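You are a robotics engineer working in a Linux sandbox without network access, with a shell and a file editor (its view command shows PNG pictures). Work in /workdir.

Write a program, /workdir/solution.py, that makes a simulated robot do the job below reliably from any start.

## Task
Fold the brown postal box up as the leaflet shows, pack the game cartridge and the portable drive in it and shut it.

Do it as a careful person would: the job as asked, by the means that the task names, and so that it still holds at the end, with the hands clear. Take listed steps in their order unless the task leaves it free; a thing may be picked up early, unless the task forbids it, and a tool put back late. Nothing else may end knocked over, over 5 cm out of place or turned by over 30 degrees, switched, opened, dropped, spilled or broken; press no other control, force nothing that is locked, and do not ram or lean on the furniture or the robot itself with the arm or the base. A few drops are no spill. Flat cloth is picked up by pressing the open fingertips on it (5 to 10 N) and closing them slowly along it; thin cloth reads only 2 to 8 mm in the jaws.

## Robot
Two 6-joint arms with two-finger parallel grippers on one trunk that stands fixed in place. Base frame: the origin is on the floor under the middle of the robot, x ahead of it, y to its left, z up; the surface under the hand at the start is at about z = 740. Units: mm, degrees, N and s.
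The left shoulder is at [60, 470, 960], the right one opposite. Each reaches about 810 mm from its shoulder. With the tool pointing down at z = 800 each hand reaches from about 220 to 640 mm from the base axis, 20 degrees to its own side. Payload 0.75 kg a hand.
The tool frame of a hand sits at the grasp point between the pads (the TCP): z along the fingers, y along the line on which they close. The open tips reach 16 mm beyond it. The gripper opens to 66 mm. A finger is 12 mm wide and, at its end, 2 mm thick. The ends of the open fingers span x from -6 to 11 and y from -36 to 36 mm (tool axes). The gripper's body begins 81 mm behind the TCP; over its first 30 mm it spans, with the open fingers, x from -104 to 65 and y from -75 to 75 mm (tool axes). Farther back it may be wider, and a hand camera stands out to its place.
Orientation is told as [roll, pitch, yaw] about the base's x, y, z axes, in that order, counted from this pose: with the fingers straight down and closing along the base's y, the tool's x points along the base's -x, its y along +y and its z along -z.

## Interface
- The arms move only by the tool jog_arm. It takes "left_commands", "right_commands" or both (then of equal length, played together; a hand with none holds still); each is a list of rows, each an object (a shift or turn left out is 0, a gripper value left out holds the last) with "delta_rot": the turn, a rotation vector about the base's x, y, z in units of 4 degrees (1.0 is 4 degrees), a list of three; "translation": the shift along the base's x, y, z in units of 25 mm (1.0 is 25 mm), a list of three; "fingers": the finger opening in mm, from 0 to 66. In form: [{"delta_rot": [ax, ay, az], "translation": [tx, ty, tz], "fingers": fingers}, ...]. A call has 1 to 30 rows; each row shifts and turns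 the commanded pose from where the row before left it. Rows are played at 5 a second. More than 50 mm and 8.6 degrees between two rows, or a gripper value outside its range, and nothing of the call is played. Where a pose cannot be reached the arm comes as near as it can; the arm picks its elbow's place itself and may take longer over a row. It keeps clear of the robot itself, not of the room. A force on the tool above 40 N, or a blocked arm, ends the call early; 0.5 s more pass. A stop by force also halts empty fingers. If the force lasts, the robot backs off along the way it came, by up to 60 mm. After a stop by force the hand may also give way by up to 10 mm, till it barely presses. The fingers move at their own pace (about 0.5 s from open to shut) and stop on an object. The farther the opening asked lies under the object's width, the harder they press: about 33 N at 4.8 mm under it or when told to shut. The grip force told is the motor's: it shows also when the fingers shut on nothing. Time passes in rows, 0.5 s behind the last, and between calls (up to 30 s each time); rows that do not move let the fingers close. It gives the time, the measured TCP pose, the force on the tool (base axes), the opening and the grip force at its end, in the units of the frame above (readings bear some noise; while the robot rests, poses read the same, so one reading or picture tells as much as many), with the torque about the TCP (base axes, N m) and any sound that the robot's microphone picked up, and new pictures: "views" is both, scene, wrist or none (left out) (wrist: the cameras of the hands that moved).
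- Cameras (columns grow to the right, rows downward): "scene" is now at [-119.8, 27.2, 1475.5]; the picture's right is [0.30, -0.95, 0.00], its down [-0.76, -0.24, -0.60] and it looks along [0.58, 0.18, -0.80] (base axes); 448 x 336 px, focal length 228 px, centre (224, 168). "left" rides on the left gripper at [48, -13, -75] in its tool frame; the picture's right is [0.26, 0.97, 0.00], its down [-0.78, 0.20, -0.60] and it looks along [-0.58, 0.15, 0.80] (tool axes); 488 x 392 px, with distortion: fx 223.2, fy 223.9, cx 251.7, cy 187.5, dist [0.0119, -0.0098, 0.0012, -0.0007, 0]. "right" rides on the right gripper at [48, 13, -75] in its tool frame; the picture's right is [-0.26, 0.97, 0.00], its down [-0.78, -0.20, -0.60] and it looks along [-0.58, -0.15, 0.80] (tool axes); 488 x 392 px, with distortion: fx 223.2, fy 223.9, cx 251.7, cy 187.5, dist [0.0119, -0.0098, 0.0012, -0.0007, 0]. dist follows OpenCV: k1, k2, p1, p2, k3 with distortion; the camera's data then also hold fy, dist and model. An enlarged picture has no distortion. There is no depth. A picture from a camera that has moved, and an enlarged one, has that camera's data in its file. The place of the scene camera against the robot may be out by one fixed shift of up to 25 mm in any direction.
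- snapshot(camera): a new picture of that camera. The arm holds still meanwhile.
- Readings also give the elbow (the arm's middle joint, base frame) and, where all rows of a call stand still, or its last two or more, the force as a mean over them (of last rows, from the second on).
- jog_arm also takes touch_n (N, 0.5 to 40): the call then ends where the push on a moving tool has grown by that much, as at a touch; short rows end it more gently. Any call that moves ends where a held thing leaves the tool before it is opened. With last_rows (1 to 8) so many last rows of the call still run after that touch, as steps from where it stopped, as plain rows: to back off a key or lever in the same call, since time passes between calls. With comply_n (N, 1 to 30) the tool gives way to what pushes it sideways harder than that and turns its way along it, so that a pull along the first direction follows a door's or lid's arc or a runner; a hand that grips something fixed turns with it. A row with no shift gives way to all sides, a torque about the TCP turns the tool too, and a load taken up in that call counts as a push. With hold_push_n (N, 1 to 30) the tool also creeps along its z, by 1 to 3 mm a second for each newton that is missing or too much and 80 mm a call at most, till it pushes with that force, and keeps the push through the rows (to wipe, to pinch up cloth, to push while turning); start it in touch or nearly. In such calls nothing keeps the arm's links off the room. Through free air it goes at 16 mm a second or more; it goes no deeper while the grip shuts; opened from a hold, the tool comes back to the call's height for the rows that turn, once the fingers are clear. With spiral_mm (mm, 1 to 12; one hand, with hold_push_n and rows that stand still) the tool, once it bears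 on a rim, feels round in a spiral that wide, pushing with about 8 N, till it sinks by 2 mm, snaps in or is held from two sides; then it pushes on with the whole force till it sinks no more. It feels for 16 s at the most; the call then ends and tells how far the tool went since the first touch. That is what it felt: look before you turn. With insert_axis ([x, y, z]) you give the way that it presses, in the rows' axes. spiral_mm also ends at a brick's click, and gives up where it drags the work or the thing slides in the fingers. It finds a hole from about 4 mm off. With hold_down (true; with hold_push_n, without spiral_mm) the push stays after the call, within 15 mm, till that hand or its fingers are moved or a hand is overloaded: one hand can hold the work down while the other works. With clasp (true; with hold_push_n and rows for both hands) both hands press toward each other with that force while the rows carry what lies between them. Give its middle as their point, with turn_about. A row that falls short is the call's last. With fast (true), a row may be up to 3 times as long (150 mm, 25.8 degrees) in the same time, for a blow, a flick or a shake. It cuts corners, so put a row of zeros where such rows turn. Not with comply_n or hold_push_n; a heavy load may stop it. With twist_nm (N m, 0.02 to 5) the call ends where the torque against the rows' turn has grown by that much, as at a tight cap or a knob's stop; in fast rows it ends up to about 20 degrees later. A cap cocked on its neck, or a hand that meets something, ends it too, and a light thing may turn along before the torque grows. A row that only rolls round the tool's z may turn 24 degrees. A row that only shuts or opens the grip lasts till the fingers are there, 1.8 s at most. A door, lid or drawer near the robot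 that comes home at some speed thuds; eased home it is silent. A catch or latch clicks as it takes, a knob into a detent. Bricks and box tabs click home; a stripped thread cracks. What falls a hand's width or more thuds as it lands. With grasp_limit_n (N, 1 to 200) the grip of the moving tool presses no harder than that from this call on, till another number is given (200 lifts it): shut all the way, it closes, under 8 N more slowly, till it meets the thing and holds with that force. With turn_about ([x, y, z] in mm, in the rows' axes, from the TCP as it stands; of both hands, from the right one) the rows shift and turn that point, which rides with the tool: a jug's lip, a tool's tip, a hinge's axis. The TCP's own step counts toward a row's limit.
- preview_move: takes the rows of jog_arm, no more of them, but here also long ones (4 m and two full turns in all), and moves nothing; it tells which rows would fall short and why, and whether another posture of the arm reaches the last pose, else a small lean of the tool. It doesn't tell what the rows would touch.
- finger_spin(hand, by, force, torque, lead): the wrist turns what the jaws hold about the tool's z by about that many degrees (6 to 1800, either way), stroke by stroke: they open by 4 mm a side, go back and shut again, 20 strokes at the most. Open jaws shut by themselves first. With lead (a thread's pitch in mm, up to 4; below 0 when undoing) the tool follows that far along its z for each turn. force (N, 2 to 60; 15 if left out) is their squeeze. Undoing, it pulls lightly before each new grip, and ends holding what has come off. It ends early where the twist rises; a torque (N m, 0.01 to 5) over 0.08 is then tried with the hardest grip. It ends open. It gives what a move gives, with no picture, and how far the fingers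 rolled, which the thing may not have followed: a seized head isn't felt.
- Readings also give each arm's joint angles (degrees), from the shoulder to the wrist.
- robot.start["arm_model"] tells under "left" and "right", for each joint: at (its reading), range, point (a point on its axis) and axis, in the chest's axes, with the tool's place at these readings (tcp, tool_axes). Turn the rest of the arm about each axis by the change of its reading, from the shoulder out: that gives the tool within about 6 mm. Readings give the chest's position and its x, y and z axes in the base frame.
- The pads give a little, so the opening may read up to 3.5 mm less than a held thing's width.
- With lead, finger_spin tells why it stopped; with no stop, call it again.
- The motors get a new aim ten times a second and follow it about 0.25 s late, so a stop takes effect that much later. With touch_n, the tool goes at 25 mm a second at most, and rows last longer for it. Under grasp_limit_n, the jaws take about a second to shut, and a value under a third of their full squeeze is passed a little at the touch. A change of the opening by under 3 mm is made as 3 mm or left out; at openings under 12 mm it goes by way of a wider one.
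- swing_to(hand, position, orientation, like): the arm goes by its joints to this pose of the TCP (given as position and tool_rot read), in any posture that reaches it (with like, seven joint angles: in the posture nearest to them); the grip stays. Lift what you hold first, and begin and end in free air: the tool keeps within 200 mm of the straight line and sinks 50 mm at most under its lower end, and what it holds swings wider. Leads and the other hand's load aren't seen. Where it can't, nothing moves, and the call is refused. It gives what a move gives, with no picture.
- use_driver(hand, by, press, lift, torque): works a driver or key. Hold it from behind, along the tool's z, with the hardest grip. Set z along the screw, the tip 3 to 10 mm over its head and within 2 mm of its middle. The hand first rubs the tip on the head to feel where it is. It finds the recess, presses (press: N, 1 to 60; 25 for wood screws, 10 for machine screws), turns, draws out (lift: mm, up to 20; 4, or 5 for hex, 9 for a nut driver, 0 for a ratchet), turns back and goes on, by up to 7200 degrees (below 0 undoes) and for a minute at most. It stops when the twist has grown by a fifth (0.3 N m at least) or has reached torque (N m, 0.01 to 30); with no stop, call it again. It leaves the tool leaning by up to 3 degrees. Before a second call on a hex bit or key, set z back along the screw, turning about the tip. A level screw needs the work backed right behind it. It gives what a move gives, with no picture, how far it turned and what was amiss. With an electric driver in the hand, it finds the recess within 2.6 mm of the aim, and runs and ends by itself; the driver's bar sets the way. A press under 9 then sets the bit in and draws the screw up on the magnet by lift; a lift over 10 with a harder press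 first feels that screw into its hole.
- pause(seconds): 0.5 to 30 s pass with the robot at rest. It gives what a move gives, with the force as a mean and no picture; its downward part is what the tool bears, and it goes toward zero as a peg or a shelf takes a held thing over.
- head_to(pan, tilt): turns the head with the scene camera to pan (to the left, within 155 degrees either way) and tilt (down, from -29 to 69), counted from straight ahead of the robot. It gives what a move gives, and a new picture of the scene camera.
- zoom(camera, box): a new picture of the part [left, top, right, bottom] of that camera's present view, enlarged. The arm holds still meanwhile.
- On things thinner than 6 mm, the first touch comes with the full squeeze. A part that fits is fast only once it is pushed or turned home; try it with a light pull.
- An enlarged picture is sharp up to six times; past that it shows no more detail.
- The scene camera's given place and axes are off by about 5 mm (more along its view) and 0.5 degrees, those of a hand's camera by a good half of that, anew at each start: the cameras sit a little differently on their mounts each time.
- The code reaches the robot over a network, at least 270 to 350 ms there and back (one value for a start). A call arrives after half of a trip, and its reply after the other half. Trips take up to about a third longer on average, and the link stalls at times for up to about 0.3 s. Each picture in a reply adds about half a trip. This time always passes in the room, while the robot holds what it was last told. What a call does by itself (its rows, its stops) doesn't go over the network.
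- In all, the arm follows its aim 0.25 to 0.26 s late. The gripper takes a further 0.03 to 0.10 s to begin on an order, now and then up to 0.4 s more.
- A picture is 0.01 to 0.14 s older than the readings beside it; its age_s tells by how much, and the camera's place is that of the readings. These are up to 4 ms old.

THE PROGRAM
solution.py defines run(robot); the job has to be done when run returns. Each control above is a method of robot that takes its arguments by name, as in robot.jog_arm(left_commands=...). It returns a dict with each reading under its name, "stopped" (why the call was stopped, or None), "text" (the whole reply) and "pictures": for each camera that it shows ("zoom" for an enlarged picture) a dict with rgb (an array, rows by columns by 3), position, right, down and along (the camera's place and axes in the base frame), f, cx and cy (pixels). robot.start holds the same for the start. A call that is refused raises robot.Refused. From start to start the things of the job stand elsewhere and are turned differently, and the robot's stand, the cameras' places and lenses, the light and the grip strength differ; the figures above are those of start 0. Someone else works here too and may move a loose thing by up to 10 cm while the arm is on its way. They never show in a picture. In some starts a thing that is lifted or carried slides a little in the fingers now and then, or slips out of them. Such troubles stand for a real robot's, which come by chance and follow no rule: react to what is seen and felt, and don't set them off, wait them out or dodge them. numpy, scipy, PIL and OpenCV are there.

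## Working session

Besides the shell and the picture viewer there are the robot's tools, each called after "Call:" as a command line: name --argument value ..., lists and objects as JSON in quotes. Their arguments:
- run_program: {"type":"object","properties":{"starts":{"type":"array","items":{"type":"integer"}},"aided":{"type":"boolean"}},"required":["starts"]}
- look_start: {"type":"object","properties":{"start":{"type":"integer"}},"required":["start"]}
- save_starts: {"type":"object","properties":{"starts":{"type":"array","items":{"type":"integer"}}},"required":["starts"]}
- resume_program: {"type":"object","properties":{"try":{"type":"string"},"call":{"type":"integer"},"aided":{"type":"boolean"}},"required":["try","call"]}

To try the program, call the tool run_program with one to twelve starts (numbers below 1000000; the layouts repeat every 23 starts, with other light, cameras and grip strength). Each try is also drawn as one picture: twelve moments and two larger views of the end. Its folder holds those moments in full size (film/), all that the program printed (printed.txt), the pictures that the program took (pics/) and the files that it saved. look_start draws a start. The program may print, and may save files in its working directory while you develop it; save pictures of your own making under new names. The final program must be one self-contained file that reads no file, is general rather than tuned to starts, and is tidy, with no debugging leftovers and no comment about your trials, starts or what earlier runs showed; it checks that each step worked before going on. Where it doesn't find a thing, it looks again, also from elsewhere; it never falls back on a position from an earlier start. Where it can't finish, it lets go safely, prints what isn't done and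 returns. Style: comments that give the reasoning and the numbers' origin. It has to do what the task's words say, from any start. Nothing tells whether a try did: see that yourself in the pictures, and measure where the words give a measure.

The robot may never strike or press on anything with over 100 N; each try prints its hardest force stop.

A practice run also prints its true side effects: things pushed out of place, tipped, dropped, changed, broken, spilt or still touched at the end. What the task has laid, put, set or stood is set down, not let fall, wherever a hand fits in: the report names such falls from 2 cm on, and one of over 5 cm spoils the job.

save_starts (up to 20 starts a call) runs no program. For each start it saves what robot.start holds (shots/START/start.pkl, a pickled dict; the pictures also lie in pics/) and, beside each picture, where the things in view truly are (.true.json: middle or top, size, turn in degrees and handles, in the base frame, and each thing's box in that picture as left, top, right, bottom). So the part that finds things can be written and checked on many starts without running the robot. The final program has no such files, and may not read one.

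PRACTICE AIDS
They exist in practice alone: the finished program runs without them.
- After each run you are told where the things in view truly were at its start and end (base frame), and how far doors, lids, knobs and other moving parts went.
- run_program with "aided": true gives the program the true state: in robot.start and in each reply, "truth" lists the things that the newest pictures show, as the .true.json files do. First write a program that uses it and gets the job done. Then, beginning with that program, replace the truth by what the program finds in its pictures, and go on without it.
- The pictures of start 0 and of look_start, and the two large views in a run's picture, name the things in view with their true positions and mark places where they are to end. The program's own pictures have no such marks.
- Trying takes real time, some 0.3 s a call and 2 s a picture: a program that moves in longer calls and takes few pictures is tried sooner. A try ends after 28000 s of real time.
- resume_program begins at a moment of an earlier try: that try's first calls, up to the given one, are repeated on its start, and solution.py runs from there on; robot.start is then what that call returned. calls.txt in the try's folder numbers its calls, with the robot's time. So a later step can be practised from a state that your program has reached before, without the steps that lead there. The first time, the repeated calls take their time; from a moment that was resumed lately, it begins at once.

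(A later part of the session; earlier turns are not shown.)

```bash
cd /workdir; cat dev/fold.py
```

```text
def sind(a): return np.sin(np.radians(a))
def cosd(a): return np.cos(np.radians(a))
def wrap(a): return (a+180)%360-180
FLOOR=2.5
# crease: place along it, the panel and point of the free edge, how far inside the anchor finger may stand, last gap
FOLDS={'side-':(0,'side-',(-134.6,0),30,152),'side+':(0,'side+',(134.6,0),30,152),
       'top':(0,'inner',(0,-163.4),32,175),'front':(0,'top',(0,-119.1),20,0),
       'wing-':(185,'wing-',(-121.7,185),26,148),'wing+':(185,'wing+',(121.7,185),26,148),'flap':(0,'flap',(0,269.4),32,172)}
class Crease:
    """Hand poses across a flat-lying crease: u runs outward over the panel, z up from the table."""
    def __init__(s,box,name,flip=1,tilt=0):
        Rs,ps=box.frames(); k=IDX[name]; j=PARENT[k]; along,panel,point,s.most,s.over=FOLDS[name]
        s.name,s.flip,s.tilt=name,flip,tilt
        a=Rs[j]@AXIS[k]; s.a=unit(a*[1,1,0]); s.u=np.cross(UP,s.a)
        s.o=Rs[j]@(PIVOT[k]+abs(AXIS[k])*along)+ps[j]; s.o[2]=TABLE
        s.edge=s.local(box.at(panel,(*point,-HALF_T))); mid=s.local(box.at(panel,(*point,0)))-[0,HALF_T]
        s.length=np.linalg.norm(mid); s.angle=np.degrees(np.arctan2(mid[1],mid[0]))
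    def at(s,box): return Crease(box,s.name,s.flip,s.tilt)
    def pose(s,u,z,lean,opening,press=None,inward=0,share=0):
        c=s.u*cosd(lean)+UP*sind(lean); R=tool_axes(rotv(c*s.tilt)@(s.u*sind(lean)-UP*cosd(lean)),c*s.flip)
        low=-4.75*np.sign(R[2,0])*min(1,abs(s.tilt)/3); foot=s.o+s.u*(u-2.8)+UP*z
        p=foot-R@(TIP+[low,-s.flip*(opening/2+2.8),0])
        return (p,R) if press is None else (p,R,-UP*press-s.u*inward,foot+c*opening*share)
    def outer(s,u,z,lean,opening,inward=0,press=0):
        p,R=s.pose(u+2.8-(opening+2.8)*cosd(lean),z-(opening+2.8)*sind(lean),lean,opening)
        return p,R,-s.u*inward-UP*press,s.o+s.u*u+UP*z
    def local(s,P): return np.array([(P-s.o)@s.u,P[2]-TABLE])
def best_crease(hand,box,name,u0,last_lean,fussy):
    options=[Crease(box,name,f,t) for f in (1,-1) for t in (0,-12,12,-22,22)]
    ease=[hand.ease([c.pose(u0,FLOOR,a,g) for a,g in zip(np.linspace(-3.5,last_lean,4),(66,60,55,45))]+[c.pose(u0,60,0,66)]) for c in options]
    k=int(np.argmax([min(e,12)-abs(c.tilt)*fussy-(50 if e<0 else 0) for c,e in zip(options,ease)])); return options[k],ease[k]
def travel(rig,p,R,grip,height=850):
    L=rig.left; here,now=L.pose
    if np.linalg.norm(here-p)>70 or np.linalg.norm(turn_between(now,R))>40:
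        if here[2]<height-5: rig.line(L,[*here[:2],height])
        rig.swing(L,[*p[:2],max(height,p[2])],R,grip=grip,grasp_limit_n=200); rig.sync(L)
    rig.line(L,p,R,grip=grip,step=18,grasp_limit_n=200)
def let_go(rig,c,u0,lean,height):
    L=rig.left; gs=np.linspace(L.opening,66,int((66-L.opening)/7)+3)[1:]
    rig.follow(L,[c.pose(u0,FLOOR,lean,g,6) for g in gs]+[c.pose(u0,4+height*t,lean*(1-t*t),66) for t in np.linspace(0.1,1,10)],list(gs)+[66]*10,learn=False,grasp_limit_n=200)
def prise(rig,box,name,attempt=0):
    L=rig.left; c=Crease(box,name); length=c.length; u0=-6; level=-np.degrees(3.4/(length-u0)); N=19; S=(14,17,12)[attempt%3]
    flat=c.edge[1]<3.5
    c,ease=best_crease(L,box,name,u0,45,1.0 if flat else 0.25); last=45
    if flat and c.tilt:
        c2,ease2=best_crease(L,box,name,u0,30,1.0)
        if abs(c2.tilt)<abs(c.tilt): c,ease,last=c2,ease2,30
    if ease<0: raise Halted('out of reach')
    high=75 if name=='front' else 30+c.edge[1]; g=66 if name=='front' else min(66,length-u0+6)
    travel(rig,*c.pose(u0,high,level,g),g); box=see(rig,box,{name:5},'above'); c=c.at(box)
    if name=='front': u0=max(c.local(box.at('inner',(0,-163.4,-HALF_T)))[0]-3,c.edge[0]+1)+2-66
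    for z in (17,9): rig.line(L,*c.pose(u0,z,level,g),step=5)
    rig.follow(L,[c.pose(u0,z,level,g,f,0,0.5) for z,f in ((5,0),(FLOOR,0),(FLOOR,3),(FLOOR,N/2),(FLOOR,N-2))],learn=False); tips(c,'down')
    u0=c.local(L.tip(-c.flip))[0]; span=c.edge[0]-u0
    rig.follow(L,[c.pose(u0,FLOOR,level,span,N-2,1,0.5)]*4,[0]*4,learn=False,grasp_limit_n=6.5); tips(c,'close')
    u0=min(c.local(L.tip(-c.flip))[0],-3); g=L.opening
    leans=np.r_[level,level,level+(30-level)*np.linspace(0,1,7)[1:]**1.3,np.arange(37.5,last+1,7.5)]; shares=np.r_[0.5,0.25,0*leans[2:]]
    ff=L.false_force(c.pose(u0,FLOOR,14,g),c.pose(u0,FLOOR,15,g))[2]
    rig.follow(L,[c.pose(u0,FLOOR,a,g-3*max(a,0)/30,N-0.15*ff,1.5,share) for a,share in zip(leans,shares)],[0]*len(leans),learn=False,grasp_limit_n=S); tips(c,'lift')
    held=L.squeeze>3 and L.opening>length-14; out='%.1f>%.1f/%.1f'%(g,L.opening,L.squeeze)
    if held: rig.call('pause',seconds=3)
    let_go(rig,c,u0,last,high+10); box[name]=(0.64*last-7 if held else 3)
    box=see(rig,box,{name:10},'prised'); log('RES',name,'S',S,'tilt',c.tilt,'HELD' if held else 'LOST',last,out,'rest %.1f'%c.at(box).angle)
    return box
def fold_over(rig,box,name,hold=8):
    L=rig.left; c=Crease(box,name); u0=max(c.edge[0]+3-66,-c.most)
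    c,ease=best_crease(L,box,name,u0,45,0.25); log(name,'over flip',c.flip,'tilt',c.tilt,'ease',ease)
    if ease<0: raise Halted('out of reach')
    high=80 if name=='front' else c.edge[1]+12; top=c.pose(u0,high,0,66)
    if np.linalg.norm(turn_between(L.pose[1],top[1]))>8 or np.linalg.norm(L.pose[0]-top[0])>45:
        travel(rig,*top,66); box=see(rig,box,{name:5},'again'); c=c.at(box); u0=max(c.edge[0]+3-66,-c.most)
    for z in (high,8): rig.line(L,*c.pose(u0,z,0,66),step=8)
    rig.follow(L,[c.pose(u0,z,0,66,f) for z,f in ((5,0),(FLOOR,0),(FLOOR,3),(FLOOR,6),(FLOOR,10))],learn=False); tips(c,'press')
    u0=c.local(L.tip(-c.flip))[0]; leans=np.linspace(0,45,11)
    slant=np.degrees(np.arcsin(np.minimum((c.edge[1]-2-u0*sind(leans))/c.length,1))); slant=np.minimum(slant,max(slant[0],58))
    if name=='front': slant=np.minimum(slant,93-leans)
    gs=np.minimum(c.length*cosd(slant)-u0*cosd(leans)-0.0875*c.edge[1]+1.5*sind(slant)-2*leans/45,64)
    rig.follow(L,[c.pose(u0,FLOOR,0,gs[0],12)]*3,[gs[0]-5]*3,learn=False,grasp_limit_n=5)
    rig.follow(L,[c.pose(u0,FLOOR,a,g,12,1) for a,g in zip(leans[1:],gs[1:])],gs[1:]-3,learn=False); tips(c,'lean %.0f %.1f'%(slant[-1],gs[-1]))
    done=slant[-1]>49 and name!='front'
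    if done:
        gs=np.linspace(min(L.opening,gs[-1]+2),6,8)[1:]
        for part,force in ((gs[:2],7),(gs[2:],13)):
            rig.follow(L,[c.pose(u0,FLOOR,45,max(g,10),12,1) for g in part],part,learn=False,grasp_limit_n=force); tips(c,'shut %.1f'%part[-1])
            if L.opening>part[-1]+9: done=False; break
    rig.call('pause',seconds=hold if done or name=='front' else 1); let_go(rig,c,u0,45,75 if name in('front','top') else 55); box[name if name!='top' else 'inner']=88 if done else 50
    return see(rig,box,{name:10},'folded')
def flatten(rig,box,force=24):
    L=rig.left; flat=lambda b:folded(b,front=0); u0=-45
    c,ease=best_crease(L,flat(box),'top',u0,35,0.25)
    travel(rig,*c.pose(u0,70,0,66),66); box=see(rig,box,{'inner':5},'again'); c=c.at(flat(box))
    rig.line(L,*c.pose(u0,8,0,66),step=8)
    rig.follow(L,[c.pose(u0,z,0,66,f) for z,f in ((5,0),(FLOOR,0),(FLOOR,3),(FLOOR,6),(FLOOR,10))],learn=False); tips(c,'press')
    u0=c.local(L.tip(-c.flip))[0]
    def across(angle,radius=31):
        u,z=7+radius*cosd(angle)+1.5*sind(angle)-u0,radius*sind(angle)-1.5*cosd(angle)-2.5
        return np.degrees(np.arctan2(z,u)),min(np.hypot(u,z),66)
    start=box['top']+box['inner']; way=[across(a) for a in np.linspace(start-3,165,14)]
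    way=[(a,66) for a in np.linspace(0,way[0][0],6)[1:-1]]+way
    rig.follow(L,[c.pose(u0,FLOOR,a,g,12,0.5) for a,g in way],[g for a,g in way],learn=False,grasp_limit_n=200,views='scene'); tips(c,'over')
    g=L.opening
    rig.follow(L,[c.pose(u0,FLOOR,a,g,f,0,share) for a,f,share in ((12,14,0.4),(8,17,0.7),(4,20,1),(0,force,1),(-3,force,1))],learn=False,views='scene'); tips(c,'flatten')
    rig.call('pause',seconds=5)
    way=[(8,g,14,0.5)]+[(*across(a),10,0) for a in np.linspace(162,95,9)]+[(a,66,8,0) for a in (24,16,8,0)]
    rig.follow(L,[c.pose(u0,FLOOR,a,g,f,0,share) for a,g,f,share in way]+[c.pose(u0,z,0,66) for z in (4,10,22,38,55,75)],[w[1] for w in way]+[66]*6,learn=False)
    box['top'],box['inner']=10,92
    return see(rig,box,{'top':5,'inner':10},'flattened')
def facing(box,name):
    c=Crease(box,name); return np.degrees(np.arccos(c.u@unit((c.o-SHOULDER['left'])*[1,1,0])))
def prise_score(hand,box,name):
    c,ease=best_crease(hand,box,name,-6,45,0.6); psi=facing(box,name)
    return min(ease,12)-0.6*abs(c.tilt)-max(60-psi,0)-0.1*max(psi-146,0)
def raise_panel(rig,box,name,rest):
    for attempt in range(7):
        angle=Crease(box,name).angle
        if angle>rest: return box
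        try: box=prise(rig,box,name,attempt) if angle<15 else fold_over(rig,box,name)
        except Halted as e: box=recover(rig,box,e)
    raise Halted('not raised')
def recover(rig,box,e):
    log('RES halted',e); L=rig.left; rig.line(L,L.pose[0]+[0,0,6],grip=66,grasp_limit_n=200); rig.line(L,L.pose[0]+[0,0,70]); return see(rig,box,{},'halted')
def turned(box,point,turn):
    b=box.copy(); P=box.at('base',point); T=rotv(box.R@turn); b.R=T@box.R; b.p=P+T@(box.p-P); return b
def wall_pose(box,name,flip,z=27):
    c=Crease(box,name); R=tool_axes(-UP,c.u*flip)
    return tcp_for(c.o+UP*z+c.u*3,R),R
def moved(box,goal,t):
    b=box.copy(); mid=np.array([0,50,0.]); b.R=rotv([0,0,t*wrap(goal.yaw-box.yaw)])@box.R
    b.p=(1-t)*(box.p+box.R@mid)+t*(goal.p+goal.R@mid)-b.R@mid; return b
def drag(rig,box,goal):
    L=rig.left
    for _ in range(3):
        if np.linalg.norm((box.p-goal.p)[:2])<22 and abs(wrap(box.yaw-goal.yaw))<9: break
        options=[(n,f,e) for n in ('side-','side+') if box[n]>65 for f in (1,-1) for e in (1,0.6)]
        score=[min(L.ease([wall_pose(moved(box,goal,t),n,f) for t in np.linspace(0,e,7)]),10)+5*e for n,f,e in options]
        name,flip,end=options[int(np.argmax(score))]; log('drag',name,flip,end,max(score))
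        travel(rig,*wall_pose(box,name,flip,75),36); box=see(rig,box,{name:5},'wall')
        for z in (52,27): rig.line(L,*wall_pose(box,name,flip,z),step=9)
        rig.follow(L,[wall_pose(box,name,flip)]*3,[0]*3,grasp_limit_n=25)
        n=int(max(np.linalg.norm(box.p-goal.p)/10,abs(wrap(box.yaw-goal.yaw))/3.5)*end)+3
        new=moved(box,goal,end)
        rig.follow(L,[wall_pose(moved(box,goal,t),name,flip,31) for t in np.linspace(0,end,n)]+[wall_pose(new,name,flip,z) for z in (29,27)],learn=False)
        rig.follow(L,[wall_pose(new,name,flip,z) for z in (27,27,27,40,58,75)],[36]*6,grasp_limit_n=200)
        box=see(rig,new,{name:5},'dragged')
    return box
def ear_pose(box,name,angle,flip,depth=11,radius=34):
    b=box.copy(); b[name]=angle; Rs,ps=b.frames(); k=IDX[name]; sx=1 if name[-1]=='+' else -1; sy=np.sign(PIVOT[k][1])
    R=tool_axes(-sx*Rs[k][:,0],flip*Rs[k][:,2])
    return tcp_for(Rs[k]@[sx*(132.6-depth),sy*(60.7+radius),0]+ps[k],R),R
def fold_ear(rig,box,name,over):
    L=rig.left; t=box[name]; sy=np.sign(PIVOT[IDX[name]][1])
    ease,flip=max((L.ease([ear_pose(box,name,a,f) for a in np.linspace(t,over,6)]),f) for f in (1,-1))
    if ease<0: raise Halted('out of reach')
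    travel(rig,*ear_pose(box,name,t,flip,-40),30); box=see(rig,box,{name:5},'ear'); t=box[name]
    for d in (-8,11): rig.line(L,*ear_pose(box,name,t,flip,d),step=8)
    rig.follow(L,[ear_pose(box,name,t,flip)]*3,[0]*3,grasp_limit_n=20)
    pitched=turned(box,(0,sy*60.7,0),[4*sy,0,0]); pitched.p[2]-=1
    rig.follow(L,[ear_pose(pitched,name,a,flip) for a in np.r_[t,np.linspace(t,over,25)]],learn=False)
    rig.call('pause',seconds=7)
    rig.follow(L,[ear_pose(pitched if a>110 else box,name,a,flip) for a in np.linspace(over,92,10)[1:]],learn=False)
    rig.follow(L,[ear_pose(box,name,92,flip,d) for d in (11,11,11,0,-15,-30,-45)],[24]*7,grasp_limit_n=200); box[name]=85
    return see(rig,box,{name:10},'eared')
def folded(box,**angles):
    b=box.copy()
    for name,angle in angles.items(): b[name]=angle
    return b
def shifted(pose,by): return (pose[0]+by,*pose[1:])
def tip_forward(rig,box,over=88):
    L=rig.left
    def pose(box,name,flip,a,depth=37):
        b=turned(folded(box,**{'side'+name[-1]:90}),(0,-64,0),[a,0,0]); b.p[2]+=min(a/10,1)
        return ear_pose(b,name,90,flip,depth,28)
    ease,name,flip=max((L.ease([pose(box,n,f,a) for a in np.linspace(0,over,9)]),n,f) for n in ('back ear-','back ear+') for f in (1,-1)); log('tip',ease,name,flip)
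    if ease<0: raise Halted('out of reach')
    travel(rig,*ear_pose(box,name,box[name],flip,-40,28),30); box=see(rig,box,{name:5},'ear')
    for d in (-8,35): rig.line(L,*ear_pose(box,name,box[name],flip,d,28),step=9)
    rig.follow(L,[ear_pose(box,name,box[name],flip,35,28)]*4,[0]*4,grasp_limit_n=200); log('  held',L.opening)
    way=np.linspace(0,over,25)
    for part in (way[:7],way[7:13],way[13:]):
        rig.follow(L,[pose(box,name,flip,a,35) for a in part],learn=False,views='scene'); log('  tipped',part[-1],L.opening,L.force,truth())
    rig.call('pause',seconds=5)
    rig.follow(L,[pose(box,name,flip,a,35) for a in np.r_[np.linspace(over,4,20)[1:],2,0]],learn=False)
    rig.follow(L,[pose(box,name,flip,0,d) for d in (35,35,35,22,5,-15,-30,-45)],[26]*8,grasp_limit_n=200); box['front']=47
    return see(rig,box,{'front':10},'tipped')
def rim_pose(box,flip,short=2):
    Rs,ps=box.frames(); k=IDX['top']; R=tool_axes(Rs[k][:,1],flip*Rs[k][:,2])
    return tcp_for(Rs[k]@[0,-112.1-short,0]+ps[k],R),R
def bend_top(rig,box,goal,over=44):
    L=rig.left
    def way(box):
        rest=folded(box,front=50,top=20)
        out=[folded(box,front=a) for a in np.linspace(box['front'],90,10)]+[folded(box,front=90,top=a) for a in np.linspace(box['top'],over,11)[1:]]
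        back=[folded(box,front=90-40*t,top=over+t*(20-over)) for t in np.linspace(0,1,13)[1:]]
        n=int(max(np.linalg.norm(box.p-goal.p)/10,abs(wrap(box.yaw-goal.yaw))/3.5))+3
        return out,back+[moved(rest,goal,t) for t in np.linspace(0,1,n)]
    ease,flip=max((L.ease([rim_pose(b,f) for b in sum(way(box),[])[::3]]),f) for f in (1,-1)); log('bend',ease,flip)
    if ease<0: raise Halted('out of reach')
    travel(rig,*rim_pose(box,flip,80),34,880); box=see(rig,box,{'front':5},'rim'); out,back=way(box)
    for d in (55,2): rig.line(L,*rim_pose(box,flip,d),step=9)
    rig.follow(L,[rim_pose(box,flip)]*4,[0]*4,grasp_limit_n=200); log('  held',L.opening)
    for part in (out[:10],out[10:15],out[15:]):
        rig.follow(L,[rim_pose(b,flip) for b in part],learn=False,views='scene'); log('  bent',L.opening,L.force,truth())
    rig.call('pause',seconds=3)
    rig.follow(L,[rim_pose(b,flip) for b in back],learn=False)
    rig.follow(L,[rim_pose(back[-1],flip,d) for d in (2,2,2,15,35,55,70,80)],[34]*8,grasp_limit_n=200)
    return see(rig,back[-1],{'front':10,'top':10},'bent')
def roll_front(rig,box):
    L=rig.left; free={'front':10,'top':10}; g=44; high=86
    ease,flip=max((L.ease([Crease(box,'front',f).pose(u,z,0,g) for u,z in ((70,110),(50,high),(-80,high),(-60,15),(0,15))]),f) for f in (1,-1)); c=Crease(box,'front',flip)
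    rim=lambda:c.local(box.at('inner',(0,-163.4,-HALF_T)))
    u,z=rim(); travel(rig,*c.pose(u+14,z+12,0,g),g,860); rig.line(L,*c.pose(u+14,high-6,0,g),step=9)
    u+=4
    for _ in range(3):
        was=box.p.copy(); rig.follow(L,[c.pose(u-d,high-6+d/8,0,g) for d in np.linspace(-5,40,10)]); box=see(rig,box,free,'pushed')
        c=c.at(box); u=c.local(L.tip(-flip))[0]-5
        if np.linalg.norm(box.p-was)<32: break
    def arc(centre,radius,a): return centre[0]-radius*sind(a)+HALF_T*cosd(a),centre[1]+radius*cosd(a)+HALF_T*sind(a)
    def lean_on(u,z,a,f,g):
        p,R=c.pose(u+2.8*np.clip((90-a)/20,-0,1),z,0,g); return p,R,-f*(c.u*cosd(a)+UP*sind(a)),c.o+c.u*u+UP*z
    way=[lean_on(x,high,0,1,g) for x in np.arange(u,4,-6)]+[lean_on(*arc((0,49.6),38,a),a,np.interp(a,[0,30],[2,6]),g) for a in np.linspace(6,96,16)]
    rig.follow(L,way[:-8],learn=False,views='scene'); tips(c,'lean')
    rig.follow(L,way[-8:],learn=False,views='scene'); tips(c,'level')
    way=[]
    for a in np.linspace(102,130,8):
        u,z=arc((-7,49),34,a); gap=min(g,1.0-u+np.interp(a,[102,120],[3,0])); way.append(((*c.pose(u,z,0,gap),-UP*7*sind(a),c.o+c.u*u+UP*z),gap))
    rig.follow(L,[w[0] for w in way],[w[1] for w in way],learn=False,views='scene'); tips(c,'roll')
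    gap=L.opening
    rig.follow(L,[c.pose(3-gap,h,5*t,gap,f) for t,h,f in zip(np.linspace(0,1,7),np.linspace(z-2,5,7),(7,7,7,7,6,5,3))],learn=False,views='scene'); tips(c,'down')
    gs=np.linspace(gap,8,10)[1:]
    rig.follow(L,[c.pose(2-x,5,5,x,2) for x in np.r_[gs,8,8]],np.r_[gs-2,0,0],learn=False,views='scene',grasp_limit_n=200); tips(c,'in')
    rig.heard.clear()
    for attempt in range(3):
        seat(rig,c)
        if attempt or rig.clicks(): break
    box=unhand(rig,c,box)
    for attempt in range(3):
        box=press_top(rig,box)
        if rig.clicks(): break
        c=c.at(box); travel(rig,*c.pose(-18.3,75,0,30),30); rig.line(L,*c.pose(-18.3,16,0,30),step=9); seat(rig,c); box=unhand(rig,c,box)
    log('RES latch',rig.clicks(),attempt,brief('front','top','inner'))
    return box
def seat(rig,c):
    L=rig.left; mid=lambda z,g,f=0:c.pose(-3.3-g/2,z,0,g,f,0,0.5)
    rig.follow(L,[mid(z,22) for z in (8,10,15,17)],[22]*4,learn=False,grasp_limit_n=200)
    rig.follow(L,[mid(17,10)]*6,[0]*6,learn=False,grasp_limit_n=9)
    for limit in (9,12,8):
        rig.follow(L,[mid(9,10,f) for f in (4,8)+(10,)*6],[0]*8,learn=False,views='scene',grasp_limit_n=limit); tips(c,'seat %d %d'%(limit,rig.clicks()))
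        if rig.clicks()>1: break
def unhand(rig,c,box):
    L=rig.left; z=c.local(L.tip())[1]
    way=[(-16,z,20),(-24,z+3,30),(-34,z+8,44),(-44,z+14,60),(-47,z+24,66),(-47,z+40,66),(-44,75,66),(-40,90,66)]
    rig.follow(L,[c.pose(u,z,0,g) for u,z,g in way],[g for u,z,g in way],grasp_limit_n=200)
    return see(rig,folded(box,front=90,top=90,inner=90),{'front':5,'top':5,'inner':5},'rolled')
def press_top(rig,box,forces=(10,20),u=-4.5):
    L=rig.left
    def pose(box,flip,z,press=None):
        c=Crease(box,'front'); R=tool_axes(-UP,c.a*flip); P=c.o+c.u*u+UP*z
        return (tcp_for(P,R),R) if press is None else (tcp_for(P,R),R,-UP*press,P)
    ease,flip=max((L.ease([pose(box,f,z) for z in (90,45)]),f) for f in (1,-1)); c=Crease(box,'front')
    travel(rig,*pose(box,flip,85),60); box=see(rig,box,{'front':5,'top':5,'inner':5},'press'); c=c.at(box)
    rig.line(L,*pose(box,flip,60),step=9)
    rig.follow(L,[pose(box,flip,z) for z in (56,53)],learn=False)
    for f in forces:
        rig.follow(L,[pose(box,flip,52,f)]*4,learn=False,views='scene'); log('   press',f,c.local(L.tip()),L.force,brief('front',*WATCH))
    rig.follow(L,[pose(box,flip,52,f) for f in (15,5)]+[pose(box,flip,z) for z in (55,62,75,90)],learn=False)
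    return see(rig,box,{'front':5,'top':5,'inner':5},'pressed')
def peek(rig,box):
    L=rig.left; R=tool_axes(-UP-0.2*box.R[:,1],box.R[:,0]); R=R if R[:,0]@box.R[:,1]>0 else R*[-1,-1,1]
    travel(rig,tcp_for(box.at('base',(47,-15,62)),R),R,66); v=rig.wrist_view(L); u,w=v.project(box.at('base',(47,-55,5)))
    rig.call('zoom',camera='left',box=[int(u-50),int(w-40),int(u+50),int(w+40)]); log('peek',truth())
def item_pose(x,y,yaw,z):
    R=tool_axes(-UP,np.array([-sind(yaw),cosd(yaw),0])); return tcp_for([x,y,z],R),R
def pull_closer(rig,item):
    L=rig.left; at=np.array([item[0],item[1],TABLE+16]); out=(at-SHOULDER['left'])*[1,1,0]; far=np.linalg.norm(out); out/=far
    R=tool_axes(out*sind(35)-UP*cosd(35),np.cross(UP,out)); end=at-out*(far-545)
    def pose(P,z,press=None):
        foot=P+UP*z; p=tcp_for(foot+R[:,0]*4.75*np.sign(R[2,0]),R)
        return (p,R) if press is None else (p,R,-UP*press,foot)
    travel(rig,*pose(at,40),26); rig.line(L,*pose(at,5),step=8)
    rig.follow(L,[pose(at,0,f) for f in (0,3,6)]+[pose(P,0,6) for P in np.linspace(at,end,12)]+[pose(end,z) for z in (5,15,40)],learn=False)
    return (*end[:2],item[2])
def pack(rig,box,name,item,width,across):
    L=rig.left
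    def grips(item): return max((L.ease([item_pose(item[0],item[1],item[2]+f,z) for z in (830,745)]),f) for f in (0,180))
    if grips(item)[0]<0: item=pull_closer(rig,item)
    turn=grips(item)[1]; travel(rig,*item_pose(item[0],item[1],item[2]+turn,810),66); item=see_item(rig,name,item)
    x,y,yaw=item[0],item[1],item[2]+turn
    for z in (768,745): rig.line(L,*item_pose(x,y,yaw,z),step=10)
    rig.follow(L,[item_pose(x,y,yaw,745)]*5,[0]*5,grasp_limit_n=25); low=L.tip()[2]-TABLE; log('gripped',L.opening,L.squeeze,low)
    X,Y,_=box.at('base',(across,3,0))
    ease,yaw2=max((L.ease([item_pose(X,Y,box.yaw+f,z) for z in (830,748)]),box.yaw+f) for f in (90,270))
    rig.line(L,*item_pose(x,y,yaw,815),step=15); rig.swing(L,*item_pose(X,Y,yaw2,815)); log('carried',L.opening)
    for z in (800,757): rig.line(L,*item_pose(X,Y,yaw2,z),step=8)
    rig.line(L,*item_pose(X,Y,yaw2,TABLE+low+2.5),step=4)
    rig.follow(L,[item_pose(X,Y,yaw2,TABLE+low+z) for z in (2.5,2.5,2.5,10,25,45,70)],[width+6]*7,grasp_limit_n=200)
    return see(rig,box,{},'packed')
def front_grip(box,flip,z=18):
    R=tool_axes(-box.R[:,2],flip*box.R[:,1]); return tcp_for(box.at('base',(0,-60.5,z)),R),R
def raise_back(rig,box,over=85):
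    L=rig.left
    def tipped(a): b=turned(box,(0,64,0),[-a,0,0]); b.p[2]+=min(a/5,1.5); return b
    ease,flip=max((L.ease([front_grip(tipped(a),f) for a in np.linspace(0,over,8)]),f) for f in (1,-1)); log('back',ease,flip)
    if ease<0: raise Halted('out of reach')
    travel(rig,*front_grip(box,flip,90),40); box=see(rig,box,{},'back')
    for z in (58,18): rig.line(L,*front_grip(box,flip,z),step=9)
    rig.follow(L,[front_grip(box,flip)]*4,[0]*4,grasp_limit_n=200); log('  held',L.opening)
    rig.follow(L,[front_grip(tipped(a),flip) for a in np.linspace(0,over,25)[1:]],learn=False,views='scene'); log('  tipped',L.opening,L.force,truth())
    rig.call('pause',seconds=7)
    rig.follow(L,[front_grip(tipped(a),flip) for a in np.r_[np.linspace(over,4,20)[1:],2,0]],learn=False)
    rig.follow(L,[front_grip(box,flip,z) for z in (18,18,18,30,50,70,90)],[40]*7,grasp_limit_n=200); box['back']=45
    return see(rig,box,{'back':10},'backed')
def vee(box,flip,a=28,b=28,lean=None,opening=None,press=0):
    rear=box.at('lid',(0,230.2-a,-HALF_T)); chord=box.at('flap',(0,230.2+b,-HALF_T))-rear; ahead=-box.R[:,1]
    if lean is None: lean=np.degrees(np.arctan2(chord[2],chord@ahead))
    if opening is None: opening=np.linalg.norm(chord)
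    R=tool_axes(-UP*cosd(lean)+ahead*sind(lean),(ahead*cosd(lean)+UP*sind(lean))*flip)
    return (tcp_for(rear,R,-flip,opening),R,-UP*press,rear+chord/2),opening
def shut_lid(rig,box,entry=87,over=104):
    L=rig.left; names=('back','lid','flap','wing-','wing+','inner','side-')
    def at(total,flap=None):
        b0,l0=box['back'],box['lid']
        back=np.interp(total,[b0+l0,135,164,176],[b0,entry,entry,90]); return folded(box,back=back,lid=total-back,flap=box['flap'] if flap is None else flap)
    upright=max(100,box['back']+box['lid']+8)
    first=lambda flip:vee(box,flip,20,lean=50,opening=66)[0]
    ease,flip=max((L.ease([first(f),vee(at(upright),f,lean=65)[0]]+[vee(at(t,over),f)[0] for t in (100,130,165)]),f) for f in (1,-1)); log('shut',ease,flip)
    p,R=first(flip)[:2]
    travel(rig,p-R[:,2]*65,R,66,930); box=see(rig,box,{'back':5,'lid':5,'flap':5},'behind'); p,R=first(flip)[:2]
    rig.line(L,p-R[:,2]*10,R,step=10); total=box['back']+box['lid']
    def go(way,tag,under=0,**k):
        rig.follow(L,[w[0] for w in way],[w[1]-under for w in way],learn=False,views='scene',**k); log('   shut',tag,L.pose[0]-way[-1][0][0],L.force,'%.1f'%way[-1][1],L.opening,L.squeeze,brief(*names))
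    flap=box['flap']; clear=180-upright-flap/2+12
    go([vee(at(total+t*(upright-total)),flip,20+8*t,lean=50+t*(clear-50),opening=66) for t in np.linspace(0,1,14)],'up')
    span=vee(at(upright),flip)[1]
    go([vee(at(upright),flip,lean=clear,opening=span)]*3+[vee(at(upright),flip,lean=clear-d,opening=span) for d in (4,8,12)],'land')
    way=[vee(at(upright,f),flip,press=np.interp(f,[flap,flap+10,over],[2,5,8])) for f in np.linspace(flap,over,15)]
    for i in (0,5,10): go(way[i:i+5],'fold',2)
    total=upright
    for end in (120,140,150,157,164):
        go([vee(at(t,over),flip,press=np.interp(t,[upright,125],[6,1.5])) for t in np.linspace(total,end,int((end-total)/2)+2)[1:]],end,2); total=end
    (p,R,*_),span=vee(at(164,over),flip); lean=180-164-over/2
    go([vee(at(t,90),flip,lean=np.interp(t,[164,166,174,180],[lean,lean*0.7,0,12]),opening=np.interp(t,[164,167,174],[span,span+4,span]),press=np.interp(t,[164,170],[2,5])) for t in np.linspace(164,180,12)[1:]],180)
    done=at(180,90)
    go([vee(done,flip,lean=12,opening=span,press=6)]*3,'down')
    rig.call('pause',seconds=10); p,R=vee(done,flip,lean=12,opening=span)[0][:2]
    rig.follow(L,[(p+UP*z,R) for z in (0,3,10,25,45,70,100)],learn=False,views='scene'); log('RES lid',truth())
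    return see(rig,done,{'back':5,'lid':5},'shut')
```

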